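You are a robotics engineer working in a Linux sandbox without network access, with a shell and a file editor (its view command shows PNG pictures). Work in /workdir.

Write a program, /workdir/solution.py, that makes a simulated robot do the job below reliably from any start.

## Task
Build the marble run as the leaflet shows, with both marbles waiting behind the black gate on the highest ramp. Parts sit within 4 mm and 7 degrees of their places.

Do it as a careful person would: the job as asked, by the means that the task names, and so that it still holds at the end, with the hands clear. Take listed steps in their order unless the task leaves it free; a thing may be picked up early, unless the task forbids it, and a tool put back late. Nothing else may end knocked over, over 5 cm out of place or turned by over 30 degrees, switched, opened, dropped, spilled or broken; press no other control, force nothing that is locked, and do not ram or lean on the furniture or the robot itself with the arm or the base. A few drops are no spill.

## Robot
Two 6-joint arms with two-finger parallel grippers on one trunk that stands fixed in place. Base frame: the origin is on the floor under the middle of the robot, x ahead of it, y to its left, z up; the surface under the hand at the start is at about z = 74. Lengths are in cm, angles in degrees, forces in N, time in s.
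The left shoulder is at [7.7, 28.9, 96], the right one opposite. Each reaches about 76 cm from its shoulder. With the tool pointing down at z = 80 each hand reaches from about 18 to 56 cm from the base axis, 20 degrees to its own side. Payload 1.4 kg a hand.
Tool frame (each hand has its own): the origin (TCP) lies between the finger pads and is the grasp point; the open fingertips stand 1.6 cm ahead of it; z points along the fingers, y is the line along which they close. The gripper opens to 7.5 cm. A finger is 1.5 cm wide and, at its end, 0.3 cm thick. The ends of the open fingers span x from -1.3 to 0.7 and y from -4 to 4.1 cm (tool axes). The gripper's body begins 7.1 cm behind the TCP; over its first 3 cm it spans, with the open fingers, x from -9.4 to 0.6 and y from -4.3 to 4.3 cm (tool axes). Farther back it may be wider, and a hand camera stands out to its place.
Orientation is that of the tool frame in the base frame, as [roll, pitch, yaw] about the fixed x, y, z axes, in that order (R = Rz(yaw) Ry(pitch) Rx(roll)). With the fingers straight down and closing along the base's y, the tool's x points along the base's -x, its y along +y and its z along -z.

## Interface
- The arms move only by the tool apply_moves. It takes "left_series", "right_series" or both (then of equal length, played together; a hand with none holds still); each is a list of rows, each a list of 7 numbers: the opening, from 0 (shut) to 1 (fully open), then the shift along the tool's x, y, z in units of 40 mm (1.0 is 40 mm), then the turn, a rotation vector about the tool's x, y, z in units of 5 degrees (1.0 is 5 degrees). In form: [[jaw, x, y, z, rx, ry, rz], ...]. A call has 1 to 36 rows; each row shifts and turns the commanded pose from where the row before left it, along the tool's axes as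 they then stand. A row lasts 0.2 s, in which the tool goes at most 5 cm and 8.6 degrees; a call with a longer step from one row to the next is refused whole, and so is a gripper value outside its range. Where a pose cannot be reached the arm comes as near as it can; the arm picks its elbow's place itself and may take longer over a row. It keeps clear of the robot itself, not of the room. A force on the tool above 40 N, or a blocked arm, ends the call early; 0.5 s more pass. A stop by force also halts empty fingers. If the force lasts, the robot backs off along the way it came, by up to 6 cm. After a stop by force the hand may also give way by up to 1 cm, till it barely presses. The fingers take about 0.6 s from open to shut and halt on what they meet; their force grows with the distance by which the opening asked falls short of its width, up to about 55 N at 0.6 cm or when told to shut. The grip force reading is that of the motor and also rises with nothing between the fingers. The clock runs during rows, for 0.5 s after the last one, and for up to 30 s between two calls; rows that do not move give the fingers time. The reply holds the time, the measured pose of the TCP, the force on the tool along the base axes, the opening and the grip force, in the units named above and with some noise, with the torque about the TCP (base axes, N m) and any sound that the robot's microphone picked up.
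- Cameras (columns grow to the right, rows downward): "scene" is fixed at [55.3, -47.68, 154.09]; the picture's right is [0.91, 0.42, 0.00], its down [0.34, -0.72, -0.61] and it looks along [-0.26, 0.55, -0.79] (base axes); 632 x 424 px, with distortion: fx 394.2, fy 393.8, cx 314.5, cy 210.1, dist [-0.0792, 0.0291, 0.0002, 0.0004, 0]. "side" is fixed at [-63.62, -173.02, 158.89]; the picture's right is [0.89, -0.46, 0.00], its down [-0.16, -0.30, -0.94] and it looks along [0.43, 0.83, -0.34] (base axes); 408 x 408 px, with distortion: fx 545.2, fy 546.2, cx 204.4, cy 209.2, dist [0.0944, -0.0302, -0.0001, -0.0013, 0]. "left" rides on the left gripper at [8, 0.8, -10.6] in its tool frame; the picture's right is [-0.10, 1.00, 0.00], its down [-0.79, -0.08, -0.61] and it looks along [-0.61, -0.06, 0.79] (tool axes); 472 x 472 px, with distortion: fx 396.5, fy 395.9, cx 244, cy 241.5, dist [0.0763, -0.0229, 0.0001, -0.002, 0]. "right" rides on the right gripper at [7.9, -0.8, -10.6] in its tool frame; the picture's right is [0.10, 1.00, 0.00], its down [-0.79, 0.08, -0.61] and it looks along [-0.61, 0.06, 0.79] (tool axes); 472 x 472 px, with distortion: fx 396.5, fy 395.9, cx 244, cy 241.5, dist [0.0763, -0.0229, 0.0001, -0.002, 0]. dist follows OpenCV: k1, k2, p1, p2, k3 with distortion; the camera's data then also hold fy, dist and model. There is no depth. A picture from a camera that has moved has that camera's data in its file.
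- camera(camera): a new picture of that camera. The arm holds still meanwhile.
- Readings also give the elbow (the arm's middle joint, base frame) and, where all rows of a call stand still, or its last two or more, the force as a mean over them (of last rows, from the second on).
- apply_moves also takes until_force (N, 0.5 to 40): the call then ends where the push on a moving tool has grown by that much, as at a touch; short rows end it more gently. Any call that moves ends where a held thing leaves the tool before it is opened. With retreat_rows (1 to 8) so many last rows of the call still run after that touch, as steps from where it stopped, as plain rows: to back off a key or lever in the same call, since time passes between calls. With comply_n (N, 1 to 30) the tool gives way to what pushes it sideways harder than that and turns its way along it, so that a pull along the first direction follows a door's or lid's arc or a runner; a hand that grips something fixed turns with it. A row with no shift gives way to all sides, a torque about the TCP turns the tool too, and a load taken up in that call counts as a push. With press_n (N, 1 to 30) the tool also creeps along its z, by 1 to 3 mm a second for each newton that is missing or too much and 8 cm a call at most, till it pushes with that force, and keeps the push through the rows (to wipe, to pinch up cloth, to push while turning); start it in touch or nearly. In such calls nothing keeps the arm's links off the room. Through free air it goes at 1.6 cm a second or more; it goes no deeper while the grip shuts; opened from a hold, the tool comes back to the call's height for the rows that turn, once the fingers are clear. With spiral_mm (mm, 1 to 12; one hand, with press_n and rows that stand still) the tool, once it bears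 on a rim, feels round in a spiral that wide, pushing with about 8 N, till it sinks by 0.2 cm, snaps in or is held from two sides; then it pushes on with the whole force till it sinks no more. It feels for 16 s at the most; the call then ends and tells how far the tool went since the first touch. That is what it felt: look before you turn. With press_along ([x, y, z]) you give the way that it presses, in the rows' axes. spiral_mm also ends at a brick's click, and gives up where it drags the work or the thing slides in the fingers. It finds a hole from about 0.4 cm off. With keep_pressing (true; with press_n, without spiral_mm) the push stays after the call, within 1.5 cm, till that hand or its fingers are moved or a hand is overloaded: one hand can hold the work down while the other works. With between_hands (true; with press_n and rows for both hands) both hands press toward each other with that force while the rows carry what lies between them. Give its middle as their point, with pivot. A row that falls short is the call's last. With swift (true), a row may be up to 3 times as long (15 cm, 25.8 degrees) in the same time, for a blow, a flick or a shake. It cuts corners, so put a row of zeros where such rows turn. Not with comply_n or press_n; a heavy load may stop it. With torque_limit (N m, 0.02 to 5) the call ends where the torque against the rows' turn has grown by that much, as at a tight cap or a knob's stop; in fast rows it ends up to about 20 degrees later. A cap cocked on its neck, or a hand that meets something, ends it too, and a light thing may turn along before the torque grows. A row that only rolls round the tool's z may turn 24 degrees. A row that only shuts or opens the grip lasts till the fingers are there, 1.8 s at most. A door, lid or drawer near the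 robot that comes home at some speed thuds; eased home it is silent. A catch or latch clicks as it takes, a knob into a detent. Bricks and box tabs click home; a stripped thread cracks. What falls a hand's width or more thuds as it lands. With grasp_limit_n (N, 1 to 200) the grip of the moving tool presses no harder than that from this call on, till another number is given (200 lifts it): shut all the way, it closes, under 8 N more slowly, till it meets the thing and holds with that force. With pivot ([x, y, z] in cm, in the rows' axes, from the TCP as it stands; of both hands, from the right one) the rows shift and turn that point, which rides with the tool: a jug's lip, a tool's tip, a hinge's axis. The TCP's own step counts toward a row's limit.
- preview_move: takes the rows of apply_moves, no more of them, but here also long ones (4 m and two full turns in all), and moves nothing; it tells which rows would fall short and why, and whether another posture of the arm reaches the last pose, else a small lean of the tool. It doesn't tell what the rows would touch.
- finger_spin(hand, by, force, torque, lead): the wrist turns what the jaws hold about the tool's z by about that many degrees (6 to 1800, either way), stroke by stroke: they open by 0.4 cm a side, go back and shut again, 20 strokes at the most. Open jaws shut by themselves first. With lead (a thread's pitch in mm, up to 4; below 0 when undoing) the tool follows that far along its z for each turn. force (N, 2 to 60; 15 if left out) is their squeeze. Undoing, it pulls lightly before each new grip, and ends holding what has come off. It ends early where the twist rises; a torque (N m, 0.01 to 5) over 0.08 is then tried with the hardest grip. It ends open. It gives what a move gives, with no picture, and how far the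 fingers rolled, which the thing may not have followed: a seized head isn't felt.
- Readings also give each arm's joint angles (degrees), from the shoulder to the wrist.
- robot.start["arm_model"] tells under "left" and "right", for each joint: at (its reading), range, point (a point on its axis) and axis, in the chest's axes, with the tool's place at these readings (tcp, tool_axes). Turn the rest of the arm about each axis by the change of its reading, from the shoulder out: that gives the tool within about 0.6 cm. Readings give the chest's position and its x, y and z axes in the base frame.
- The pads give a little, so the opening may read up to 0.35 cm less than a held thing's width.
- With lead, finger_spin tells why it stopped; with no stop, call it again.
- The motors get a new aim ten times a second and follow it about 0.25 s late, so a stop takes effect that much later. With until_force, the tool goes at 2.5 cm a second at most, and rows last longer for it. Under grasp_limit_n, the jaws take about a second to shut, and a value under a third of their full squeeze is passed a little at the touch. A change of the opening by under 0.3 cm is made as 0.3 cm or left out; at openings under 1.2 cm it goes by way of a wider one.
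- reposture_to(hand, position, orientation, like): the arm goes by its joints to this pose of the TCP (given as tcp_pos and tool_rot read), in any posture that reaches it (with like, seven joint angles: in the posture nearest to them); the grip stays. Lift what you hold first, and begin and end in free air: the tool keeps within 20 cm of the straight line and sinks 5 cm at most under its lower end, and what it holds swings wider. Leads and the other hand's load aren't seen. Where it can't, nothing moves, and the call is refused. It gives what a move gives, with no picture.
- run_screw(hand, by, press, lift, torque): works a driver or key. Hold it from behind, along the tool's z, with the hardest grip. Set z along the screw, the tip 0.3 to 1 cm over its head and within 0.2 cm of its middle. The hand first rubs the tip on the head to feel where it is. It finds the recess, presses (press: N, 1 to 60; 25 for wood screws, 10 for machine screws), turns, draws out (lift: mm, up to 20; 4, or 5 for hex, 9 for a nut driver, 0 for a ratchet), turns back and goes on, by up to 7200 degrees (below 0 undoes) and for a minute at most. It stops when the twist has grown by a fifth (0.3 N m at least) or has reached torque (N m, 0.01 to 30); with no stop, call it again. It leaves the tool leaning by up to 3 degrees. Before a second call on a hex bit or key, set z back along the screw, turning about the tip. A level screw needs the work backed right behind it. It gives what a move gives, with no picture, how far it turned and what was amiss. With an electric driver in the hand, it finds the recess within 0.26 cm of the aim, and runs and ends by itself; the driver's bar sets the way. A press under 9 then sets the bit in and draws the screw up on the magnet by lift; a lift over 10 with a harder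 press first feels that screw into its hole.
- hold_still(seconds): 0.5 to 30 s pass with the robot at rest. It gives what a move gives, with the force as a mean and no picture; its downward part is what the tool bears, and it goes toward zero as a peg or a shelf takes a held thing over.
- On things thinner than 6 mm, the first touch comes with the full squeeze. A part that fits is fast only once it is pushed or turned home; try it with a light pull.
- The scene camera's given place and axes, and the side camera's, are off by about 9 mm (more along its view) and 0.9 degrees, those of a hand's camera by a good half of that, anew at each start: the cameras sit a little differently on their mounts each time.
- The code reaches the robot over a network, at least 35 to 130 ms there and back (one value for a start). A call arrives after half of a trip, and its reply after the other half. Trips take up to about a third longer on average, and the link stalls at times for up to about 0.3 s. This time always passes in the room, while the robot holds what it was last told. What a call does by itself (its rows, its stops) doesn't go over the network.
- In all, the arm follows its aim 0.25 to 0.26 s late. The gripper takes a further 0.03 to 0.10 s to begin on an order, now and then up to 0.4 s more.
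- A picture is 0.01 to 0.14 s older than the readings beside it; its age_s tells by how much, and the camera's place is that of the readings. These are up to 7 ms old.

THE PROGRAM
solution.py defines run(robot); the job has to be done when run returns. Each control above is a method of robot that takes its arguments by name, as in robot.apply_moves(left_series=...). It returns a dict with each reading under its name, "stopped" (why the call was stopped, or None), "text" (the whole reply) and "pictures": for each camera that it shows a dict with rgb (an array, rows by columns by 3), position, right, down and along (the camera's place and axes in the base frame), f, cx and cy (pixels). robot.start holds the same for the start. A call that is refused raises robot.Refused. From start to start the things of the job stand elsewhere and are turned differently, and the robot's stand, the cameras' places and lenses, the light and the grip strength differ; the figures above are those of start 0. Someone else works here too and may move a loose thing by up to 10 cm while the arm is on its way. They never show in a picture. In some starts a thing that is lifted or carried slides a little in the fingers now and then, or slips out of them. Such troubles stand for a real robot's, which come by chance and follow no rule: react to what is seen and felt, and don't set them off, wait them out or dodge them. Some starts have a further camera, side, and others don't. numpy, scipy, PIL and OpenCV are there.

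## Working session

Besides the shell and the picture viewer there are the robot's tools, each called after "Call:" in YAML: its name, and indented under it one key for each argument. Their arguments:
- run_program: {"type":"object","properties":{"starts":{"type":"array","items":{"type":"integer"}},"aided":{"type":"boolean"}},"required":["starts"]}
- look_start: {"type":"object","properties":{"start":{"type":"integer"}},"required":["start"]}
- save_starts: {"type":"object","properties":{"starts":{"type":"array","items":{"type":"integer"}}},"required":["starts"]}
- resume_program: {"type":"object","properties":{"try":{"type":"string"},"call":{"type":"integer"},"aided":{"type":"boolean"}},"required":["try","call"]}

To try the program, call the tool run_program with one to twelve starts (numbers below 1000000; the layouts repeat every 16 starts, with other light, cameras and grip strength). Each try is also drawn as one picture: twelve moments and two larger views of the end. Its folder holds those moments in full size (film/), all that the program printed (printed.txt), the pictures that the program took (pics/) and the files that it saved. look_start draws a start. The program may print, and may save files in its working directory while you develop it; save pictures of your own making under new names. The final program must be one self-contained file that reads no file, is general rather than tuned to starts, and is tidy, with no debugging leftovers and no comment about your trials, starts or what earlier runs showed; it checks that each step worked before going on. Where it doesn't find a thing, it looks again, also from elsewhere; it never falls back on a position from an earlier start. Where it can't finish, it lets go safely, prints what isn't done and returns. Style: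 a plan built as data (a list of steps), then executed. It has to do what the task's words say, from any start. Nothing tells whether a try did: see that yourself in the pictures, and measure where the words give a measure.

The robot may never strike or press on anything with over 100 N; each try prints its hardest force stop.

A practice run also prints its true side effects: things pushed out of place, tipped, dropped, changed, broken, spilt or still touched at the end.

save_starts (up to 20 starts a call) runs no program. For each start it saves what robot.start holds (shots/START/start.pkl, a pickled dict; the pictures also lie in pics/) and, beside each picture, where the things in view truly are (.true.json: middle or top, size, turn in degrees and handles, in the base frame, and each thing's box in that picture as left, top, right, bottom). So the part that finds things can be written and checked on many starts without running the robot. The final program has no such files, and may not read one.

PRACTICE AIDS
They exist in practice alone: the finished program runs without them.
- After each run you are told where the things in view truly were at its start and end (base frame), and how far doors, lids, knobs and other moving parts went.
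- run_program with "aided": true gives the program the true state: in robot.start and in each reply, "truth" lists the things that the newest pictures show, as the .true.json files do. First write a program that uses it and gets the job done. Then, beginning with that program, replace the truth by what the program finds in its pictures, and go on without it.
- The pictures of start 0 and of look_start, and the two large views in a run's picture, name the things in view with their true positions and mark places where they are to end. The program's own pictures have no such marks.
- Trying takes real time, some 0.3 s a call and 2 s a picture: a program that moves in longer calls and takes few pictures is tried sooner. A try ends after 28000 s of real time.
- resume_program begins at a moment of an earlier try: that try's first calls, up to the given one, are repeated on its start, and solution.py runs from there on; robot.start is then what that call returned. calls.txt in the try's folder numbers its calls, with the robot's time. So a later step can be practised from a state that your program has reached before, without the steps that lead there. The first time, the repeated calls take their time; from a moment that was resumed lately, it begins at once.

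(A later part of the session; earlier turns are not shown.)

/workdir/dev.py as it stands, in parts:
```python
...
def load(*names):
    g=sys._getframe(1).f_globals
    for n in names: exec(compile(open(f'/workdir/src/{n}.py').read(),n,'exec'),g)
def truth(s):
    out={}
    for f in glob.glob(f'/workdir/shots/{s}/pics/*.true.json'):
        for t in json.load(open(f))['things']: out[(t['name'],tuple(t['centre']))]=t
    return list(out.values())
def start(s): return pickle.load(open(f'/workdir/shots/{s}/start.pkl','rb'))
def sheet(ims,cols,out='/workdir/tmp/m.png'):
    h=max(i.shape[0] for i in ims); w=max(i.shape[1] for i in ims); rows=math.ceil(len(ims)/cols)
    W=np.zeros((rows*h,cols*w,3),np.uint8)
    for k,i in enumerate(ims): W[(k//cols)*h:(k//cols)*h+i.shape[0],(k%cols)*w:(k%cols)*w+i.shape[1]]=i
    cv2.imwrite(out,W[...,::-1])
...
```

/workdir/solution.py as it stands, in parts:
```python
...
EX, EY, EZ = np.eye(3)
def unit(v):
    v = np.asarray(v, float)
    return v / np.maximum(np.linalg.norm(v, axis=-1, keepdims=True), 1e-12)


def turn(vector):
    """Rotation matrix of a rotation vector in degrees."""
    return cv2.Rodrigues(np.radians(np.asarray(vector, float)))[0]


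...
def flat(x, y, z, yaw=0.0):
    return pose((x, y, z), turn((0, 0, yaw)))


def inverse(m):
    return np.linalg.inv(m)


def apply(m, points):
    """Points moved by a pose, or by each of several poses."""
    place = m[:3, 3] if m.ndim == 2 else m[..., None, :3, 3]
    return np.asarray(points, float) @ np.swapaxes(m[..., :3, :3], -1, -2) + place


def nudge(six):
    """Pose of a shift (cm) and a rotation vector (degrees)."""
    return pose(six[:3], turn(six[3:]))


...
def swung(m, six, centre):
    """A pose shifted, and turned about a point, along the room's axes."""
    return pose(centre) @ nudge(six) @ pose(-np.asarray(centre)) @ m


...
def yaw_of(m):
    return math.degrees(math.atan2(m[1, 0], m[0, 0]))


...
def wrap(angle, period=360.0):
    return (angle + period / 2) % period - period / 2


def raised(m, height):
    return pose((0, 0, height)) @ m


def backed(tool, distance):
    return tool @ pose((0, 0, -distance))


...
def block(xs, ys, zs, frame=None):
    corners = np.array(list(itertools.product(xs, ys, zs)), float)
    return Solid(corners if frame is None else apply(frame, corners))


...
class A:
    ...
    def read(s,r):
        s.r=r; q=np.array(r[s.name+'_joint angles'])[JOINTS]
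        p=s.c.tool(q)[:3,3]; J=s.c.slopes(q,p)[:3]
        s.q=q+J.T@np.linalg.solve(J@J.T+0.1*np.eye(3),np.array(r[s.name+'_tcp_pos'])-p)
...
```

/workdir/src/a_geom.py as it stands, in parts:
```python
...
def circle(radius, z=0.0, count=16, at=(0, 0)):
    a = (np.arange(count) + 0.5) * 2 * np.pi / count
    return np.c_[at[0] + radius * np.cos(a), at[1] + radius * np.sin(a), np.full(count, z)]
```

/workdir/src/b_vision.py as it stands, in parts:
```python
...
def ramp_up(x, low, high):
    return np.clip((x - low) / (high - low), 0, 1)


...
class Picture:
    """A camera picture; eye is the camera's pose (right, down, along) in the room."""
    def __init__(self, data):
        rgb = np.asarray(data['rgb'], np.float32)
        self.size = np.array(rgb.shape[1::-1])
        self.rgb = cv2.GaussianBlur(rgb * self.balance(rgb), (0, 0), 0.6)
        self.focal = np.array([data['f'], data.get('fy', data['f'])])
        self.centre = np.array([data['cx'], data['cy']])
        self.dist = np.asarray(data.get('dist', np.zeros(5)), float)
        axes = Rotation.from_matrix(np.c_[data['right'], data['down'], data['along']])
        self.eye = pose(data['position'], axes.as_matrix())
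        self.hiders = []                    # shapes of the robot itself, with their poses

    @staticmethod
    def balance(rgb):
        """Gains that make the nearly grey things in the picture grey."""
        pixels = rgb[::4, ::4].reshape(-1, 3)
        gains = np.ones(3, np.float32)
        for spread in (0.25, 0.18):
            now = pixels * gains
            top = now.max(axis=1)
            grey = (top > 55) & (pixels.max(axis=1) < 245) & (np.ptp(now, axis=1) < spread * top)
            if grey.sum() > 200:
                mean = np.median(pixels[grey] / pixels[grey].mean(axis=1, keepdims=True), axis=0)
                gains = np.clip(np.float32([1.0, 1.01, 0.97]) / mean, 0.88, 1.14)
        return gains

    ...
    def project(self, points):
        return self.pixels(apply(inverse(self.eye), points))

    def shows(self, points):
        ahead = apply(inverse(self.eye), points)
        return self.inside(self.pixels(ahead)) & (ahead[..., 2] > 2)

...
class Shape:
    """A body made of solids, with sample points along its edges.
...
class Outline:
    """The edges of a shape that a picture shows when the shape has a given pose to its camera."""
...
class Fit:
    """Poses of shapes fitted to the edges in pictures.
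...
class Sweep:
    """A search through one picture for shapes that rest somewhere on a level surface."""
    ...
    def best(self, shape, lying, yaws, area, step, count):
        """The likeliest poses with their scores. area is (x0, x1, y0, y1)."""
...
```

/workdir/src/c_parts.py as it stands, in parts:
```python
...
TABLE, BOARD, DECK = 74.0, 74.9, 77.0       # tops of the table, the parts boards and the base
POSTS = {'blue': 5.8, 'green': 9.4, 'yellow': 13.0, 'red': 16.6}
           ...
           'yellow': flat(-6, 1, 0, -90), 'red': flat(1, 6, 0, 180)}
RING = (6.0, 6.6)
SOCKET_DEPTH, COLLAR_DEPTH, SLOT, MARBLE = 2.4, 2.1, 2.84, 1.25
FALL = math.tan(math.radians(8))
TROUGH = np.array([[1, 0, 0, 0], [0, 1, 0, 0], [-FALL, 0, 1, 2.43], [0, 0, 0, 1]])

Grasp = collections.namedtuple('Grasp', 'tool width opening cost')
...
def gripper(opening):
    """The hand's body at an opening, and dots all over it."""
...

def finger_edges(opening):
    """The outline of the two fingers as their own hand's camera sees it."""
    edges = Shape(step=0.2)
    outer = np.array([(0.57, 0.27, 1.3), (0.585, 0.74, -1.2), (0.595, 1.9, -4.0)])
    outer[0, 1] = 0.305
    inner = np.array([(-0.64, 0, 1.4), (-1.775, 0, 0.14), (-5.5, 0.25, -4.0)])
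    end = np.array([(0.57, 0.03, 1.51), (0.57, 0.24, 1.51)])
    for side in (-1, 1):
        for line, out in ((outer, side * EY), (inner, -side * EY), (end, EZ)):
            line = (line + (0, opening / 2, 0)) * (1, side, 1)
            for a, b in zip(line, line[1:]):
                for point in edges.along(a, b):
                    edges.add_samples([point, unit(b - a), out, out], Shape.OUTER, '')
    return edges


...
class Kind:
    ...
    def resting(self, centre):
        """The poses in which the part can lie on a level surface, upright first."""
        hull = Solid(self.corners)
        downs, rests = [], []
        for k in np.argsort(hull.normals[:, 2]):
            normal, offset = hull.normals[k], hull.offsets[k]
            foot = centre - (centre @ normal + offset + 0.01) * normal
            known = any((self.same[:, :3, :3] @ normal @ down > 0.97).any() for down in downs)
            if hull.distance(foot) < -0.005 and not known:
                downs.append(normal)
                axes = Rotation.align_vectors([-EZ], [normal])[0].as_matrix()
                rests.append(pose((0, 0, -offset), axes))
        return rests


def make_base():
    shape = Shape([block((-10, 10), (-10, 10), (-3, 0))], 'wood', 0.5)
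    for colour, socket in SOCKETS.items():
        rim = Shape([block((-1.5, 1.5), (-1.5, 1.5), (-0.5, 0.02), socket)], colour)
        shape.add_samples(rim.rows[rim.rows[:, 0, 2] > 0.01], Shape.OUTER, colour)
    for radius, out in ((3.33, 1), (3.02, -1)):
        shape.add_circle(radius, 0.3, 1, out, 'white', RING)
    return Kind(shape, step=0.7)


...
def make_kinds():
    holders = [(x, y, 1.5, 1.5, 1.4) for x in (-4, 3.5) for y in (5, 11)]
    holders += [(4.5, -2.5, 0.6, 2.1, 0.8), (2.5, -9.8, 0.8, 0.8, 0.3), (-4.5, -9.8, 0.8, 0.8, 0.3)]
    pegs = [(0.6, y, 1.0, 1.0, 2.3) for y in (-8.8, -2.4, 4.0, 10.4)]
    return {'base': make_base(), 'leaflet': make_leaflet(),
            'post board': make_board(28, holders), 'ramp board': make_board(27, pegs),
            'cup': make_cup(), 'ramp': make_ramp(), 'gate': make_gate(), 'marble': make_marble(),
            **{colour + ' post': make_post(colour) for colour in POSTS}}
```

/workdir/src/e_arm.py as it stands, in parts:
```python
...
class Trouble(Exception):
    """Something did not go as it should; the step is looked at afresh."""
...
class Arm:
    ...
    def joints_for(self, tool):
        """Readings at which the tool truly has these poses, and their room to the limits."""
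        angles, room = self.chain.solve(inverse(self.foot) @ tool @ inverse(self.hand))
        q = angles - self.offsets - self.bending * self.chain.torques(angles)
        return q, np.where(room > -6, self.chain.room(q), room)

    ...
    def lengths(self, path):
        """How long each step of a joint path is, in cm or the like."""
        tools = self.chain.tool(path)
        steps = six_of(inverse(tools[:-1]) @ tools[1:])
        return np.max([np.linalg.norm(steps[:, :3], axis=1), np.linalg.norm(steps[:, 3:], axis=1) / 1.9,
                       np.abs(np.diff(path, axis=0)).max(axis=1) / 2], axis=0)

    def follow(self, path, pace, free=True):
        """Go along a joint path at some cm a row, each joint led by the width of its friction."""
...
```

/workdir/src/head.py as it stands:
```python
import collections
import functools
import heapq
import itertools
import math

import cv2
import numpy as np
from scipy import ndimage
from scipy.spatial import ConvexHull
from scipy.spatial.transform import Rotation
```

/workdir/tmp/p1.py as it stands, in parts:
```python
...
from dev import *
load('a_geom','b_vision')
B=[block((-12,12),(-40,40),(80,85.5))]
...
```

```bash
cd /workdir; python3 - <<'EOF'
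p='/workdir/src/c_parts.py'; s=open(p).read()
s=s.replace('''def finger_edges(opening):''','''def hand_shape(opening, own):
    """What of a hand can hide things from a camera: from its own, the fingers alone."""
    shape = Shape()
    shape.solids = gripper(round(opening, 1))[0].solids[4 if own else 0:]
    return shape


def finger_edges(opening):''')
s=s.replace('''def make_base():''','''    def yaws(self, rest):
        """The turns about the vertical at which the part, lying so, looks different."""
        if self.shape.solids and not len(self.shape.rows):
            return [0]
        alike = sum((rest @ same @ inverse(rest))[2, 2] > 0.99 for same in self.same)
        span = np.hypot(*(apply(rest, self.corners) - apply(rest, self.middle))[:, :2].T).max()
        count = 1 if alike > 8 else math.ceil(2 * np.pi / alike * span / self.step / 1.3)
        return np.arange(count) * 360 / alike / count

    def levelled(self, place):
        """The pose set straight, if it is close to one in which the part can lie."""
        ups = np.array([(place @ same @ inverse(rest))[:3, 2] for rest in self.rests for same in self.same])
        up = ups[ups[:, 2].argmax()]
        if up[2] < 0.99 or not len(self.shape.rows):
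            return place
        return swung(place, np.r_[0, 0, 0, np.degrees(np.cross(up, EZ))], apply(place, self.middle))


def make_base():''').replace('''        return rests


    def yaws''','''        return rests

    def yaws''')
s=s.replace("if self.shape.solids and not len(self.shape.rows):","if not len(self.shape.rows):")
s=s.replace('''    pegs = [(0.6, y, 1.0, 1.0, 2.3) for y in (-8.8, -2.4, 4.0, 10.4)]
''','''    pegs = [(x, y, 1.0, 1.0, 2.3) for x, y in PEGS]
''')
s=s.replace('''RING = (6.0, 6.6)
''','''RING = (6.0, 6.6)
PEGS = [(0.6, y) for y in (-8.8, -2.4, 4.0, 10.4)]
HOMES = {'ramp': ('ramp board', [flat(*peg, 0.3, yaw) for peg in PEGS for yaw in (0, 180)]),
         'gate': ('post board', [flat(4.5, -2.5, 0)])}
''')
open(p,'w').write(s)
EOF
cat > src/f_world.py <<'EOF'
# ---------------------------------------------------------------- what stands where

FIXTURES = {'base': (26, 64, -18, 18), 'post board': (24, 58, -46, -12),    # where to look for them
            'ramp board': (24, 58, 10, 46), 'leaflet': (48, 86, -25, 25)}
PARTS = {**{colour + ' post': 1 for colour in POSTS}, 'cup': 1, 'marble': 2, 'gate': 1, 'ramp': 4}
TABLE_AREA = (12, 76, -56, 56)
STAND = [block((-10, 15), (-44, 44), (81, 87.5)), block((-7, 1), (-4, 4), (81, 170))]
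GOOD_MATCH = collections.defaultdict(lambda: 0.45, {'ramp': 0.42, 'leaflet': 0.15, 'base': 0.4,
                                                    'post board': 0.25, 'ramp board': 0.2})

Freedom = collections.namedtuple('Freedom', 'things frame spread')


class Thing:
    """A part or fixture; local is its pose on its carrier (an arm or the base) or in the room."""

    def __init__(self, name, kind, place):
        self.name, self.kind, self.local, self.carrier = name, kind, place, None
        self.doubt = 1.0            # how far off its pose may be, in cm

    @property
    def pose(self):
        return self.carrier.pose @ self.local if self.carrier else self.local

    @pose.setter
    def pose(self, place):
        self.local = inverse(self.carrier.pose) @ place if self.carrier else place

    @property
    def centre(self):
        return apply(self.pose, self.kind.middle)

    def pass_to(self, carrier):
        place, self.carrier = self.pose, carrier
        self.pose = place

    def sliding(self, reach, height=0.25, tilt=0.5):
        """The freedom to lie some cm elsewhere on the same surface."""
        yaw = min(np.degrees(reach / self.kind.radius) * 0.7, 12)
        return Freedom([self], pose(self.centre), (reach, reach, height, tilt, tilt, yaw))


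class World:
    """The robot's picture of the table, and the ways to bring it up to date."""

    def __init__(self, robot):
        self.robot, self.kinds = robot, make_kinds()
        self.arms = [Arm(robot, name) for name in ('right', 'left')]
        self.things, self.mirages = [], []

    def named(self, name):
        return [thing for thing in self.things if thing.name == name]

    def carried(self, carrier):
        return [thing for thing in self.things if thing.carrier is carrier]

    def other(self, arm):
        return self.arms[arm is self.arms[0]]

    def missing(self, name):
        return PARTS.get(name, 1) - len(self.named(name))

    # -- room to move

    def distances(self, points, radii, skip):
        """For each set of balls, the least distance to the table and the things on it."""
        out = (points[..., 2] - TABLE - radii).min(axis=1)
        low, high = points.min(axis=1), points.max(axis=1)
        for thing in self.things:
            if thing not in skip:
                place = thing.pose
                corners = apply(place, thing.kind.box.corners)
                apart = np.maximum(low - corners.max(axis=0), corners.min(axis=0) - high).max(axis=1)
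                near = apart < np.minimum(out, 6) + radii.max()
                if near.any():
                    gaps = thing.kind.distance(apply(inverse(place), points[near])) - radii
                    out[near] = np.minimum(out[near], gaps.min(axis=1) - max(thing.doubt - 0.5, 0))
        return np.minimum(out, 6)

    def clearance(self, arm, qs, opening, skip=(), load=None, partner=True):
        """The least distance from the arm, in each posture, to anything else.

        load is (kind, pose in the hand) of what it carries; partner tells whether the other
        hand counts.
        """
        tools, balls = arm.tool(qs), arm.balls(qs)
        dots = gripper(round(opening, 1))[1]
        radii = 0.7 * ramp_up(-dots[:, 2], 1, 8)
        if load:
            dots = np.r_[dots, apply(load[1], load[0].dots)]
            radii = np.r_[radii, np.zeros(len(load[0].dots))]
        dots = apply(tools, dots)
        other = self.other(arm)
        skip = [*skip, *self.carried(arm)]
        gaps = [self.distances(dots, radii, skip), self.distances(balls, BALL_RADII, skip)]
        points = np.concatenate([dots[:, ::5], balls], axis=1)
        radii = np.r_[radii[::5], BALL_RADII]
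        gaps += [(solid.distance(points) - radii - 0.5).min(axis=1) for solid in STAND]
        if partner:
            hand = hand_shape(other.width, False).solids
            local = apply(inverse(other.pose), points)
            gaps += [(solid.distance(local) - radii).min(axis=1) for solid in hand]
            gaps += [(np.linalg.norm(points - ball, axis=2) - radii - radius).min(axis=1)
                     for ball, radius in zip(other.balls(other.q), BALL_RADII)]
        return np.min(gaps, axis=0)

    # -- pictures

    def look(self, arm=None):
        """A new picture from an arm's hand, or else from the scene camera."""
        name = arm.name if arm else 'scene'
        picture = Picture(self.robot.camera(camera=name)['pictures'][name])
        picture.arm = arm
        if arm:
            picture.eye = arm.pose @ arm.mount
        picture.hiders = [(hand_shape(a.width, a is arm), a.pose) for a in self.arms]
        return picture

    def hiders(self, picture, thing):
        """What may stand between the camera and a thing, with its pose to the camera."""
        eye, to_camera = picture.eye[:3, 3], inverse(picture.eye)
        ray = thing.centre - eye
        found = list(picture.hiders)
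        for other in self.things:
            share = np.clip((other.centre - eye) @ ray / (ray @ ray), 0, 1)
            aside = np.linalg.norm(eye + share * ray - other.centre)
            beneath = other.name in FIXTURES and other.name != 'leaflet' and other.pose[2, 3] < DECK - 1
            if other is not thing and aside < other.kind.radius + thing.kind.radius and not beneath:
                found.append((other.kind.shape, other.pose))
        return [(shape, to_camera @ place) for shape, place in found]

    def refit(self, picture, *freedoms, tries=600):
        """Fit things to a picture within some freedoms; the result's poses are not yet taken over."""
        starts = {thing: thing.pose for freedom in freedoms for thing in freedom.things}
        to_camera = inverse(picture.eye)

        def poses(x):
            now = dict(starts)
            for (things, frame, _), six in zip(freedoms, x.reshape(-1, 6)):
                move = frame @ nudge(six) @ inverse(frame)
                now.update({thing: move @ now[thing] for thing in things})
            return now

        fit = Fit([(picture, thing.kind.shape, self.hiders(picture, thing)) for thing in starts],
                  lambda x: [to_camera @ place for place in poses(x).values()],
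                  np.concatenate([freedom.spread for freedom in freedoms]), tries)
        fit.poses = poses(fit.x)
        return fit

    def confirm(self, picture, thing, reach):
        """Bring a loose thing's pose up to date. None if the picture shows too little of it."""
        before = thing.pose
        thing.pose = thing.kind.levelled(before)
        fit = self.refit(picture, thing.sliding(reach, *(() if picture.arm else (0.02, 0.02))))
        good = fit.match > GOOD_MATCH[thing.name]
        if fit.share < (0.25 if good else 0.5) or fit.count < 12:
            good = None
        thing.pose = fit.poses[thing] if good else before
        if good and picture.arm:
            thing.doubt = 0.3
        return good

    def review(self, picture, things):
        """Check the loose ones of these things against a picture; forget parts that are gone."""
        for thing in things:
            if not thing.carrier and thing.name != 'base' and picture.shows(thing.centre):
                found = self.confirm(picture, thing, max(thing.doubt, 0.4))
                if found is False and thing.name in PARTS and not self.confirm(picture, thing, 1.5):
                    self.forget(thing)

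    def forget(self, thing):
        self.things.remove(thing)
        if thing.doubt > 0.5:
            self.mirages.append(thing)

    # -- finding things

    def ground(self, point):
        """Height of the surface under a point."""
        for thing in self.things:
            if thing.name in FIXTURES and thing.name != 'leaflet':
                local = apply(inverse(thing.pose), point) * (1, 1, 0) - 0.1 * EZ
                if thing.kind.solids[0].distance(local) < 0:
                    return DECK if thing.name == 'base' else BOARD
        return TABLE

    def guesses(self, picture, name, rest):
        """The likeliest poses in a picture for a thing that lies in a certain way."""
        kind, eye = self.kinds[name], picture.eye[:3, 3]
        distance = (eye[2] - BOARD) / max(-picture.eye[2, 2], 0.5)
        shrink = max(1, round(picture.focal[0] / distance * kind.step / 1.1) / 2)
        if shrink not in picture.sweeps:
            picture.sweeps[shrink] = Sweep(picture, shrink)
        yaws, level = kind.yaws(rest), TABLE if name in FIXTURES else BOARD
        if name in FIXTURES and name != 'base':
            yaws = yaws[np.abs(wrap(yaws + 90)) < 40]
        found = picture.sweeps[shrink].best(kind.shape, raised(rest, level), yaws,
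                                            FIXTURES.get(name, TABLE_AREA), kind.step, 14)
        for _, place in found:
            ray = apply(place, kind.middle) - eye
            for height in (DECK, BOARD, TABLE)[2 * (name in FIXTURES):]:
                moved = pose(ray * (height - level) / ray[2]) @ place
                if self.ground(apply(moved, kind.middle)) >= height:
                    break
            yield moved

    def crowded(self, thing):
        """Whether a newly seen thing would take up the room of a known one."""
        for other in self.things:
            if (thing.name in PARTS) == (other.name in PARTS) or other.name == 'leaflet':
                for a, b in ((thing, other), (other, thing)):
                    depth = a.kind.distance(apply(inverse(a.pose) @ b.pose, np.r_[b.kind.dots, [b.kind.middle]]))
                    if depth.min() < -0.6 or (a.name == b.name and np.linalg.norm(a.centre - b.centre) < 2):
                        return True
        return any(thing.name == other.name and np.linalg.norm(thing.centre - other.centre) < 1.5
                   for other in self.mirages)

    def adopt(self, picture, name, places, least):
        """Take the best-fitting of these poses for missing things of a kind."""
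        found = []
        for place in places:
            thing = Thing(name, self.kinds[name], place)
            if picture.shows(thing.centre) and not self.crowded(thing):
                freedom = thing.sliding(0.6, *(() if picture.arm else (0.02, 0.02)))
                fit = self.refit(picture, freedom, tries=300)
                if fit.match > least and fit.share > 0.45 and fit.count > 20:
                    thing.pose, thing.doubt = fit.poses[thing], 0.5 if picture.arm else 1.0
                    found.append((fit.match * fit.share ** 0.5, thing))
        for _, thing in sorted(found, key=lambda item: -item[0]):
            if self.missing(name) and not self.crowded(thing):
                self.things.append(thing)

    def discover(self, picture, names, fallen=False):
        """Search a picture for missing things: at home on their boards, upright, or any way up."""
        for name in names:
            board, homes = HOMES.get(name, ('', []))
            for board in self.named(board) if self.missing(name) else ():
                self.adopt(picture, name, [board.pose @ home for home in homes], GOOD_MATCH[name])
            rests = self.kinds[name].rests
            if self.missing(name):
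                places = [place for rest in (rests if fallen else rests[:1])
                          for place in self.guesses(picture, name, rest)]
                self.adopt(picture, name, places, GOOD_MATCH[name])
EOF
python3 - <<'EOF'
p='/workdir/src/b_vision.py'; s=open(p).read()
s=s.replace('''        self.hiders = []                    # shapes of the robot itself, with their poses
''','''        self.arm, self.sweeps = None, {}
        self.hiders = []                    # shapes of the robot itself, with their poses
''')
open(p,'w').write(s)
EOF
cat > src/g_plan.py <<'EOF'
# ---------------------------------------------------------------- planning

LOOK_BACK = 7.0             # how far before a grasp the hand stops to look
PARKS = [np.array([foot, lean, elbow, 75, 90, 0.0])
         for foot in (-55, -25, 5) for lean, elbow in ((-35, 85), (-10, 65))]


class Planner:
    """Chooses postures and paths that keep clear of everything known."""

    def __init__(self, world):
        self.world = world
        self.random = np.random.default_rng(0)

    def way(self, arm, goal, skip=()):
        """Legs of a joint path to a posture, each with its pace; None if there is none."""
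        load = [(thing.kind, thing.local) for thing in self.world.carried(arm)]
        margin = 3.0 if arm.calibrated else 5.0

        def clear(qs):
            return self.world.clearance(arm, qs, arm.width, skip, *load[:1])

        ends = np.array([arm.q, goal])
        at_ends, places = clear(ends), arm.tool(ends)[:, :3, 3]

        def leg(a, b):
            path = np.linspace(a, b, int(arm.lengths(np.linspace(a, b, 6)).sum() / 1.5) + 2)
            tcp = arm.tool(path)[:, :3, 3]
            if arm.chain.room(path).min() < min(2, arm.chain.room(ends).min() - 0.1):
                return None
            if np.abs(tcp[:, 1]).max() > 62 or tcp[:, 2].max() > 140:
                return None
            away = np.linalg.norm(tcp[:, None] - places, axis=2)
            need = np.minimum((0.7 * at_ends - 0.15 + 0.2 * away).min(axis=1), margin)
            if (clear(path[::4]) < need[::4]).any():
                return None
            gaps = clear(path)
            pace = np.clip(0.6 * ndimage.minimum_filter1d(gaps, 5), 0.9, 3.6)
            return (path, pace[1:]) if (gaps >= need).all() else None

        legs = {}
        for vias in itertools.islice(self.detours(arm, *ends), 120):
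            stops = [tuple(q) for q in (arm.q, *vias, goal)]
            for pair in zip(stops, stops[1:]):
                if pair not in legs:
                    legs[pair] = leg(*pair)
                if legs[pair] is None:
                    break
            else:
                return [legs[pair] for pair in zip(stops, stops[1:])]
        return None

    def detours(self, arm, start, goal):
        """Lists of postures to pass through, the plainest first."""
        def higher(q):
            tool = arm.tool(q)
            straight, room = arm.joints_for(np.array([raised(tool, 6), backed(tool, 6), raised(tool, 13)]))
            return [*straight[room > 3], *(q - np.eye(6)[1] * lift for lift in (12, 25, 40))]

        yield []
        firsts, lasts = higher(start), higher(goal)
        for via in lasts + firsts:
            yield [via]
        yield from sorted(itertools.product(firsts, lasts), key=lambda two: np.abs(two[0] - start).sum()
                          + np.abs(two[1] - goal).sum())
        while True:
            first, last = (vias[self.random.integers(len(vias))] for vias in (firsts, lasts))
            middle = (first + last) / 2 + self.random.normal(size=6) * (20, 15, 15, 15, 20, 25)
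            yield [first, middle - np.eye(6)[1] * 10, last]

    def viewpoints(self, arm, point, distances, margin):
        """Postures from which the hand's camera looks down at a point, the steepest first."""
        eyes = []
        for slope, distance, side, roll in itertools.product(
                (15, 30, 45), distances, range(0, 360, 30), range(-60, 61, 30)):
            axes = turn(EZ * side) @ turn(EY * (180 - slope)) @ turn(EZ * (roll + 90))
            eyes.append(pose(point - distance * axes[:, 2], axes))
        qs, room = arm.joints_for(np.array(eyes) @ inverse(arm.mount))
        qs = qs[(room > 5) & (np.abs(qs[:, 4] - 90) < 45)]
        return qs[self.world.clearance(arm, qs, 7.5) > margin] if len(qs) else qs

    def park(self, arm, eye):
        """The resting posture that hides the least of the table from the scene camera."""
        table = np.array(list(itertools.product(range(20, 66, 5), range(-45, 46, 5), [TABLE + 3])))
        rays = unit(table - eye)

        def hidden(q):
            tool = arm.tool(q)
            to = np.r_[arm.balls(q), apply(tool, [(-3, 0, -8), (-1, 0, -2)])] - eye
            return (((to ** 2).sum(axis=1) - (rays @ to.T) ** 2) < 6 ** 2).any(axis=1).sum()

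        return min(PARKS, key=lambda q: hidden(q) + 0.1 * q[0])
EOF
cat > src/h_job.py <<'EOF'
# ---------------------------------------------------------------- doing the job

class Builder:
    def __init__(self, robot):
        self.world = World(robot)
        self.planner = Planner(self.world)
        eye = Picture(robot.start['pictures']['scene']).eye[:3, 3]
        self.parks = {arm: self.planner.park(arm, eye) for arm in self.world.arms}

    def travel(self, arm, goal, skip=()):
        legs = self.planner.way(arm, goal, skip)
        if legs is None:
            raise Trouble(f'no free way for the {arm.name} arm')
        for path, pace in legs:
            arm.follow(path, pace)

    def park(self, arm):
        if np.abs(arm.q - self.parks[arm]).max() > 3:
            self.travel(arm, self.parks[arm])

    def calibrate(self, arm):
        """Learn the errors of an arm and of its camera's mount from pictures of the base."""
        world = self.world
        base, = world.named('base')
        place, sights, pictures = base.pose, [], []
        for opening in (7.5, 5.0, 3.0, 6.5, 4.0, 7.5, 5.5, 7.0):
            qs = self.planner.viewpoints(arm, place[:3, 3], (24, 29, 34), 3.0 if sights else 5.0)
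            visited = np.array([q for q, _ in pictures]).reshape(-1, 6)
            if sights:
                novelty = np.linalg.norm((qs[:, None] - visited) * (1, 1, 1, 1, 1, 0.5), axis=2).min(axis=1)
                order = np.argsort(-novelty)[len(qs) // 8:]
            else:
                order = np.argsort(np.abs(qs[:, 4:] - (90, 0)).sum(axis=1))[len(pictures):]
            arm.opening = opening
            self.travel(arm, qs[order[0]])
            picture = world.look(arm)
            pictures.append((arm.q, (picture, finger_edges(arm.width), [])))
            rough = (1.2, 1.2, 1.0, 2.5, 2.5, 2.5) if not sights else (0.8, 0.8, 0.6, 1.2, 1.2, 1.2)
            fit = world.refit(picture, Freedom([base], pose(place[:3, 3]), rough), tries=3000)
            for guess in world.guesses(picture, 'base', base.kind.rests[0]) if fit.match < 0.6 else ():
                base.pose = guess
                fit = max(fit, world.refit(picture, Freedom([base], pose(guess[:3, 3]), rough), tries=1500),
                          key=lambda fit: fit.score)
            base.pose = place
            if fit.match > GOOD_MATCH['base'] and fit.count > 120:
                sights.append((arm.q, inverse(picture.eye) @ fit.poses[base], fit.cover))
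                arm.calibrate(sights, place)
                arm.calibrated = len(sights) > 1
            if len(sights) == 5:
                break
        mount = arm.mount
        fit = Fit([view for _, view in pictures],
                  lambda x: [inverse(mount @ nudge(x))] * len(pictures), (0.3, 0.3, 0.5, 0.3, 0.3, 0.3), 3000)
        arm.mount = mount @ nudge(fit.x)
        if len(sights) < 3:
            raise Trouble(f'the {arm.name} hand cannot make out the base')
        arm.calibrate(sights, place)

    def overlook(self, arm, point, distance=34):
        """A picture from above a point."""
        self.park(self.world.other(arm))
        qs = self.planner.viewpoints(arm, point, (distance, distance - 5), 3.0)
        arm.opening = 7.5
        self.travel(arm, qs[np.abs(qs[:12, 4:] - (90, 0)).sum(axis=1).argmin()])
        return self.world.look(arm)

    def survey(self):
        world = self.world
        for arm in world.arms:
            arm.follow(np.array([arm.q, arm.q - np.eye(6)[1] * 12]), 3.0)
        for arm in world.arms:
            self.park(arm)
        picture = world.look()
        world.discover(picture, [*FIXTURES, *(name for name in PARTS if name not in HOMES)])
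        for arm, name, parts in zip(world.arms, ('post board', 'ramp board'), (['gate'], ['ramp'])):
            self.calibrate(arm)
            board, = world.named(name)
            picture = self.overlook(arm, board.centre + 3 * EZ)
            world.review(picture, sorted(world.things, key=lambda thing: thing.name in PARTS))
            world.discover(picture, parts)
            self.park(arm)


def run(robot):
    Builder(robot).survey()
EOF
cat > devtail.py <<'EOF'


# ======================= dev wrapper (not in the final program)
import pickle, time, traceback
np.set_printoptions(precision=2, suppress=True, linewidth=200)
DEV = dict(fits=[], calls=0, pics=0, truth=[], log=[], t=0)
def note(*a):
    DEV['log'].append(f"[{DEV['calls']}c {DEV['pics']}p {time.process_time():.0f}s] " + ' '.join(str(x) for x in a))
class Spy:
    def __init__(s, robot): s._r = robot; s.start = robot.start; s.Refused = robot.Refused
    def __getattr__(s, n):
        f = getattr(s._r, n)
        def g(**k):
            r = f(**k); DEV['calls'] += 1; DEV['t'] = r.get('t', DEV['t'])
            if n == 'camera': DEV['pics'] += 1; DEV['data'] = r['pictures'][k['camera']]
            else: DEV['reply'] = r
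            if r.get('truth'): DEV['truth'] = r['truth']
            if r.get('stopped'): note('STOP', n, r['text'][:400])
            return r
        return g
def spy(cls, name, after=None, before=None):
    f = getattr(cls, name)
    def g(self, *a, **k):
        if before: before(self, *a, **k)
        r = f(self, *a, **k)
        if after: after(self, r, *a, **k)
        return r
    setattr(cls, name, g)
def _look(w, p, arm=None):
    p.n = DEV['pics']; DEV['world'] = w
    d = dict(DEV['data']); d['rgb'] = cv2.imencode('.png', np.asarray(d['rgb']), [cv2.IMWRITE_PNG_COMPRESSION, 1])[1]
    DEV.setdefault('shots', {})[p.n] = dict(data=d, arm=arm and arm.name, eye=p.eye, truth=DEV['truth'], call=DEV['calls'], fits=[],
        arms=[dict(name=a.name, q=a.q, width=a.width, pose=a.pose, mount=a.mount, errors=a.errors) for a in w.arms],
        things=[(t.name, t.pose, t.carrier and t.carrier.name, t.doubt) for t in w.things])
spy(World, 'look', _look)
def _refit(w, fit, p, *fr, **k):
    if hasattr(p, 'n'):
        DEV['shots'][p.n]['fits'].append(dict(names=[t.name for t in fit.poses], starts=[t.pose for t in fit.poses], poses=list(fit.poses.values()), known=[t in w.things for t in fit.poses],
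            match=fit.match, count=fit.count, share=fit.share, x=fit.x, sd=np.sqrt(np.diag(fit.cover)), spread=fit.spread,
            px=np.concatenate([o.pixels for o in fit.outlines]).astype(np.float32), hits=np.concatenate(getattr(fit, 'hits', [[]])).astype(np.float16)))
spy(World, 'refit', _refit)
spy(Arm, 'calibrate', lambda a, r, s, b: note('calib', a.name, len(s), r, *( [a.errors] if len(s) >= 5 else [])))
spy(Arm, 'resync', None, lambda a: note('resync', a.name))
spy(World, 'forget', None, lambda w, t: note('forget', t.name, t.centre))
exec(EXTRA)
_run = run
def run(robot):
    try:
        _run(Spy(robot))
    except Exception:
        note(traceback.format_exc()); print(traceback.format_exc()[-700:])
    w = DEV.get('world')
    if w: DEV['end'] = [(t.name, t.pose, t.carrier and t.carrier.name, t.doubt) for t in w.things]
    note('end, robot time', DEV['t']); print(DEV['log'][-1])
    open('log.txt', 'w').write('\n'.join(DEV['log']) + '\n')
    pickle.dump({k: DEV.get(k) for k in ('shots', 'end', 'truth')}, open('dev.pkl', 'wb'))
EOF
cat > extra.py <<'EOF'
EOF
cat > build.py <<'EOF'
import sys,glob
parts=['src/head.py']+sorted(glob.glob('src/[a-z]_*.py'))
s='\n\n'.join(open(p).read().rstrip('\n')+'\n' for p in parts)
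if 'final' not in sys.argv:
    s+=open('devtail.py').read().replace('exec(EXTRA)',open(sys.argv[1] if len(sys.argv)>1 else 'extra.py').read())
open('solution.py','w').write(s); compile(s,'solution.py','exec'); print(len(s.splitlines()),'lines')
EOF
python3 build.py; cat > tmp/t1.py <<'EOF'
import sys; sys.path.insert(0,'/workdir')
from dev import *
load('a_geom','b_vision','c_parts','d_chain','e_arm','f_world','g_plan','h_job')
class Fake:
    class Refused(Exception): pass
    def __init__(s,n): s.start=start(n)
    def reposture_to(s,**k): return s.start
    def camera(s,camera): return s.start
for n in map(int,sys.argv[1:]):
    b=Builder(Fake(n)); w=b.world; t0=time.time()
    p=w.look(); w.discover(p,[*FIXTURES, *(name for name in PARTS if name not in HOMES)])
    T=truth(n); out=[]
    for t in w.things:
        tr=min((x for x in T if t.name.split()[-1] in x['name'] and t.name.split()[0] in x['name']),key=lambda x:np.linalg.norm(t.centre[:2]-x['centre'][:2]))
        out.append(f"{t.name[:5]} {np.linalg.norm(t.centre[:2]-tr['centre'][:2]):.1f}")
    print(n,'%.1fs'%(time.time()-t0),[b.parks[a][:2] for a in w.arms],*out,'MISSING',[k for k in [*FIXTURES,*PARTS] if w.missing(k) and k not in HOMES])
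    base=w.named('base')[0]
    print('    views',[len(b.planner.viewpoints(a,base.pose[:3,3],(24,29,34),5)) for a in w.arms],[a.tool(b.parks[a])[:3,3] for a in w.arms])
EOF
python3 tmp/t1.py 0 1 3 11
```

```text
1597 lines
0 10.9s [array([-55., -35.]), array([-55., -35.])] post  0.7 ramp  1.1 leafl 0.9 blue  0.7 green 0.8 red p 0.8 marbl 0.7 marbl 0.7 MISSING ['base', 'yellow post', 'cup']Traceback (most recent call last):
  File "/workdir/tmp/t1.py", line 17, in <module>
    base=w.named('base')[0]
         ~~~~~~~~~~~~~~~^^^
IndexError: list index out of range
```

```bash
cd /workdir; wc -l src/*.py devtail.py solution.py; cat > tmp/t2.py <<'EOF'
import sys; sys.path.insert(0,'/workdir')
from dev import *
load('a_geom','b_vision','c_parts','d_chain','e_arm','f_world','g_plan','h_job')
class Fake:
    class Refused(Exception): pass
    def __init__(s,n): s.start=start(n)
    def reposture_to(s,**k): return s.start
    def camera(s,camera): return s.start
f0=World.refit; L=[]
def rf(w,p,*a,**k):
    f=f0(w,p,*a,**k); t=list(f.poses)[0]; L.append((t.name,apply(f.poses[t],t.kind.middle),yaw_of(f.poses[t]),f.match,f.share,f.count,f.score)); return f
World.refit=rf
for n in map(int,sys.argv[1:]):
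    b=Builder(Fake(n)); w=b.world; T=truth(n); p=w.look(); print('start',n)
    for name in [*FIXTURES, *(name for name in PARTS if name not in HOMES)]:
        L.clear(); t0=time.time(); w.discover(p,[name]); out=[]
        for nm,c,yaw,m,sh,cn,sc in sorted(L,key=lambda l:-l[3]*l[4]**.5)[:6]:
            tr=min((x for x in T if nm.split()[-1] in x['name'] and nm.split()[0] in x['name']),key=lambda x:np.linalg.norm(c[:2]-x['centre'][:2]))
            out.append(f"{'*' if np.linalg.norm(c[:2]-tr['centre'][:2])<2.6 else ''}{m:.2f}/{sh:.1f}/{cn}")
        print(f'  {name:12s} {time.time()-t0:.1f}s',w.missing(name),*out)
EOF
python3 tmp/t2.py 0 1 3 11
```

```text
   123 src/a_geom.py
   440 src/b_vision.py
   227 src/c_parts.py
    97 src/d_chain.py
   207 src/e_arm.py
   243 src/f_world.py
    92 src/g_plan.py
    85 src/h_job.py
    11 src/head.py
    56 devtail.py
  1597 solution.py
  3178 total
start 0
  base         2.1s 1 *0.34/1.0/530 *0.27/1.0/530 *0.27/1.0/530 *0.27/1.0/530 0.16/1.0/530 0.15/1.0/530
  post board   0.8s 0 *0.37/1.0/442 0.24/1.0/444 0.22/1.0/444 0.21/1.0/442 0.16/1.0/444 0.15/1.0/433
  ramp board   0.3s 0 *0.37/0.7/238 0.30/0.8/264 0.36/0.5/172 0.34/0.5/172 0.29/0.7/217 0.24/1.0/307
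  leaflet      0.4s 0 *0.32/1.0/183 0.26/1.0/183 0.24/1.0/183 0.23/1.0/183 0.22/1.0/183 0.22/1.0/183
  blue post    0.8s 0 *0.50/1.0/148 0.16/1.0/148 0.11/1.0/148 0.10/0.5/75 0.08/0.4/59 0.04/1.0/149
  green post   0.7s 0 *0.51/1.0/202 0.19/1.0/176 0.14/1.0/201 0.11/1.0/201 0.06/1.0/202 0.05/1.0/202
  yellow post  0.8s 1 *0.38/1.0/256 0.09/1.0/256 0.06/1.0/257 0.04/1.0/257 0.04/1.0/259 0.03/0.9/240
  red post     0.9s 0 *0.58/1.0/310 *0.58/1.0/310 *0.46/1.0/316 0.18/1.0/312 0.12/1.0/312 0.11/1.0/312
  cup          0.5s 1 *0.33/1.0/168 0.06/1.0/169 0.06/1.0/169 0.05/1.0/169 0.03/1.0/170 0.03/1.0/168
  marble       0.3s 0 *0.90/1.0/52 *0.73/1.0/52 0.04/1.0/52 0.06/0.5/27 0.04/1.0/52 0.04/1.0/52
start 1
  base         1.7s 1 *0.34/0.9/449 *0.28/0.8/397 *0.25/0.9/448 *0.25/0.9/448 0.18/0.7/325 0.16/0.7/342
  post board   0.4s 0 *0.40/1.0/444 0.25/1.0/444 0.23/1.0/444 0.23/1.0/444 0.19/1.0/428 0.16/1.0/434
  ramp board   0.4s 0 *0.34/1.0/342 *0.32/1.0/342 0.26/1.0/342 0.25/1.0/342 0.24/1.0/340 0.20/1.0/346
  leaflet      0.3s 0 0.26/0.9/160 0.24/1.0/183 0.22/1.0/183 0.25/0.6/108 0.22/0.8/144 0.23/0.7/126
  blue post    0.9s 1 *0.41/1.0/149 0.19/1.0/148 0.05/1.0/148 0.05/1.0/142 0.04/1.0/149 0.04/1.0/149
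  green post   0.9s 1 *0.44/1.0/202 0.21/1.0/203 0.13/1.0/202 0.11/1.0/202 0.05/1.0/203 0.05/1.0/209
  yellow post  1.1s 0 *0.49/1.0/268 0.40/1.0/261 0.13/1.0/256 0.06/1.0/256 0.04/1.0/255 0.04/1.0/255
  red post     1.4s 0 *0.49/1.0/311 *0.47/1.0/311 0.39/1.0/311 0.38/1.0/311 0.37/1.0/311 0.19/0.4/130
  cup          0.7s 1 *0.44/1.0/170 0.20/0.4/75 0.09/0.6/107 0.06/1.0/169 0.05/0.9/161 0.03/0.6/101
  marble       0.3s 0 *0.47/1.0/52 *0.47/1.0/52 *0.46/1.0/52 0.11/1.0/52 0.04/1.0/52 0.04/1.0/52
start 3
  base         1.6s 0 *0.40/1.0/530 *0.32/1.0/530 *0.32/1.0/530 *0.32/1.0/530 0.18/1.0/530 0.17/1.0/530
  post board   0.6s 0 *0.39/1.0/421 0.31/1.0/405 0.27/0.8/357 0.24/0.9/382 0.22/1.0/425 0.20/0.8/350
  ramp board   0.5s 0 *0.40/1.0/312 0.37/0.9/300 0.32/1.0/344 0.33/0.9/282 0.30/1.0/344 0.30/1.0/309Traceback (most recent call last):
  File "/workdir/tmp/t2.py", line 18, in <module>
    tr=min((x for x in T if nm.split()[-1] in x['name'] and nm.split()[0] in x['name']),key=lambda x:np.linalg.norm(c[:2]-x['centre'][:2]))
ValueError: min() iterable argument is empty
```

```bash
cd /workdir; python3 - <<'EOF'
p='/workdir/src/f_world.py'; s=open(p).read()
s=s.replace('''GOOD_MATCH = collections.defaultdict(lambda: 0.45, {'ramp': 0.42, 'leaflet': 0.15, 'base': 0.4,
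                                                    'post board': 0.25, 'ramp board': 0.2})
''','''GOOD_MATCH = collections.defaultdict(lambda: 0.45, {'ramp': 0.42, 'leaflet': 0.25, 'base': 0.4,
                                                    'post board': 0.3, 'ramp board': 0.3})
''')
s=s.replace('''        good = fit.match > GOOD_MATCH[thing.name]
''','''        good = fit.match > self.enough(picture, thing.name)
''')
s=s.replace('''    def confirm(self''','''    @staticmethod
    def enough(picture, name):
        """The match above which a thing counts as seen; the scene camera's edges are softer."""
        return GOOD_MATCH[name] * (1.0 if picture.arm else 0.6)

    def confirm(self''')
s=s.replace("def adopt(self, picture, name, places, least):","def adopt(self, picture, name, places):")
s=s.replace("thing.sliding(0.6, *(() if picture.arm","thing.sliding(max(0.6, thing.kind.step), *(() if picture.arm")
s=s.replace("if fit.match > least and","if fit.match > self.enough(picture, name) and")
s=s.replace("found.append((fit.match * fit.share ** 0.5, thing))","found.append(((fit.match - 0.12) * fit.share, thing))")
s=s.replace(", GOOD_MATCH[name])\n",")\n")
open(p,'w').write(s)
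p='/workdir/tmp/t2.py'; s=open(p).read()
s=s.replace("key=lambda x:np.linalg.norm(c[:2]-x['centre'][:2]))","key=lambda x:np.linalg.norm(c[:2]-x['centre'][:2]),default={'centre':[0,0]})").replace("-l[3]*l[4]**.5)[:6]","-(l[3]-.12)*l[4])[:2]")
s=s.replace("print('start',n)","print('\\nstart',n,end=' ')").replace("print(f'  {name:12s} {time.time()-t0:.1f}s',w.missing(name),*out)","print(f'|{name[:6]}','MISS' if w.missing(name) else '',*out,end='')").replace("{m:.2f}/{sh:.1f}/{cn}","{m*100:.0f}")
open(p,'w').write(s)
EOF
python3 tmp/t2.py 0 1 2 3 4 5 6 7 > tmp/o1.txt & python3 tmp/t2.py 8 9 10 11 12 13 14 15 > tmp/o2.txt; wait; cat tmp/o1.txt tmp/o2.txt
```

```text
start 8 |base  *30 *24|post b  *34 24|ramp b  *47 31|leafle  35 26|blue p  *50 18|green   *56 *40|yellow  *60 *24|red po  *78 39|cup  *41 6|marble  *81 *74
start 9 |base  *39 *28|post b  *31 20|ramp b  *49 48|leafle  *33 27|blue p  *51 16|green   *51 *49|yellow  *38 6|red po  *66 *62|cup  *37 0|marble  *79 *73
start 10 |base  *49 *37|post b  *38 27|ramp b  *42 32|leafle  *31 32|blue p  *49 21|green   *44 16|yellow  33 *32|red po  59 *45|cup  *49 11|marble  *70 *66
start 11 |base  24 18|post b  35 25|ramp b  24 23|leafle  43 26|blue p  60 18|green   59 14|yellow  64 3|red po  75 15|cup  50 10|marble  81 74
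start 12 |base  *41 *28|post b  *46 31|ramp b  *39 29|leafle  *25 19|blue p  *52 17|green   *52 11|yellow  *63 40|red po  *71 *66|cup  *49 10|marble MISS *80 *24
start 13 |base  *37 *25|post b  *34 *20|ramp b  43 *32|leafle  28 19|blue p  *52 19|green   *65 12|yellow  *64 *64|red po  *74 *73|cup  *48 1|marble  *82 *74
start 14 |base  *43 *34|post b  *33 25|ramp b  *55 45|leafle  37 21|blue p  *40 *38|green   *41 *39|yellow  *59 4|red po  *75 *68|cup  *37 *13|marble  *78 *57
start 15 |base  *49 *34|post b  *45 *23|ramp b  *57 *46|leafle  33 21|blue p  *44 19|green   *49 *48|yellow  *66 6|red po  *71 *74|cup  *46 1|marble  *85 *69
```

```bash
cd /workdir; cat tmp/o1.txt; echo; cat > tmp/t3.py <<'EOF'
import sys; sys.path.insert(0,'/workdir')
from dev import *
load('a_geom','b_vision','c_parts','d_chain','e_arm','f_world','g_plan','h_job')
class Fake:
    class Refused(Exception): pass
    def __init__(s,n): s.start=start(n)
    def reposture_to(s,**k): return s.start
    def camera(s,camera): return s.start
ims=[]
for n in map(int,sys.argv[1:]):
    b=Builder(Fake(n)); w=b.world; T=truth(n); p=w.look(); w.discover(p,FIXTURES)
    im=np.clip(p.rgb,0,255).astype(np.uint8)
    for t in w.things:
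        for u in Outline(p,t.kind.shape,inverse(p.eye)@t.pose).pixels: im[int(u[1]+.5),int(u[0]+.5)]=(255,0,0)
        tr=[x for x in T if t.name in x['name']]
        print(n,t.name,t.centre,round(yaw_of(t.pose)),[(x['centre'],x['yaw']) for x in tr])
    for a in w.arms:
        for c,r in zip(a.balls(a.q),BALL_RADII):
            u=p.project(c); cv2.circle(im,tuple(np.rint(u).astype(int)),int(r*p.focal[0]/apply(inverse(p.eye),c)[2]),(0,255,0),1)
    ims.append(im)
sheet(ims,2)
EOF
python3 tmp/t3.py 1 8 11 13
```

```text
1 base [38.3   2.8  75.49] 46 [([38.0, 2.0, 75.5], 46.0)]
1 post board [ 38.39 -23.46  75.14] -91 [([38.1, -24.4, 75.1], -91.0)]
1 ramp board [40.91 28.   75.59] -90 [([41.2, 27.8, 75.6], -90.0)]
1 leaflet [77.14  9.7  87.25] -90 [([72.4, 7.3, 87.3], -105.0)]
8 base [42.78  4.92 75.49] 162 [([41.9, 6.5, 75.5], 164.0)]
8 post board [ 44.73 -26.    75.14] -91 [([44.5, -25.0, 75.1], -90.0)]
8 ramp board [43.98 27.17 75.6 ] -92 [([43.2, 29.1, 75.6], -91.0)]
8 leaflet [76.86  1.2  87.26] -79 []
11 base [45.01 -1.42 75.5 ] -107 [([42.7, -5.1, 75.5], -109.0)]
11 post board [ 40.06 -31.01  75.15] -92 [([38.0, -34.1, 75.1], -92.0)]
11 ramp board [43.22 27.14 75.6 ] -104 [([36.1, 19.1, 75.6], -99.0)]
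11 leaflet [77.2  -7.2  87.25] -88 [([70.4, -11.5, 87.3], -86.0)]
13 base [41.26 -4.3  75.5 ] -93 [([39.9, -3.1, 75.5], -92.0)]
13 post board [ 39.39 -37.03  75.15] -91 [([38.6, -35.9, 75.1], -90.0)]
13 ramp board [46.32 20.05 75.6 ] -93 [([37.7, 21.0, 75.6], -93.0)]
13 leaflet [76.91 -9.96 87.26] -80 [([73.2, -8.7, 87.3], -78.0)]
```

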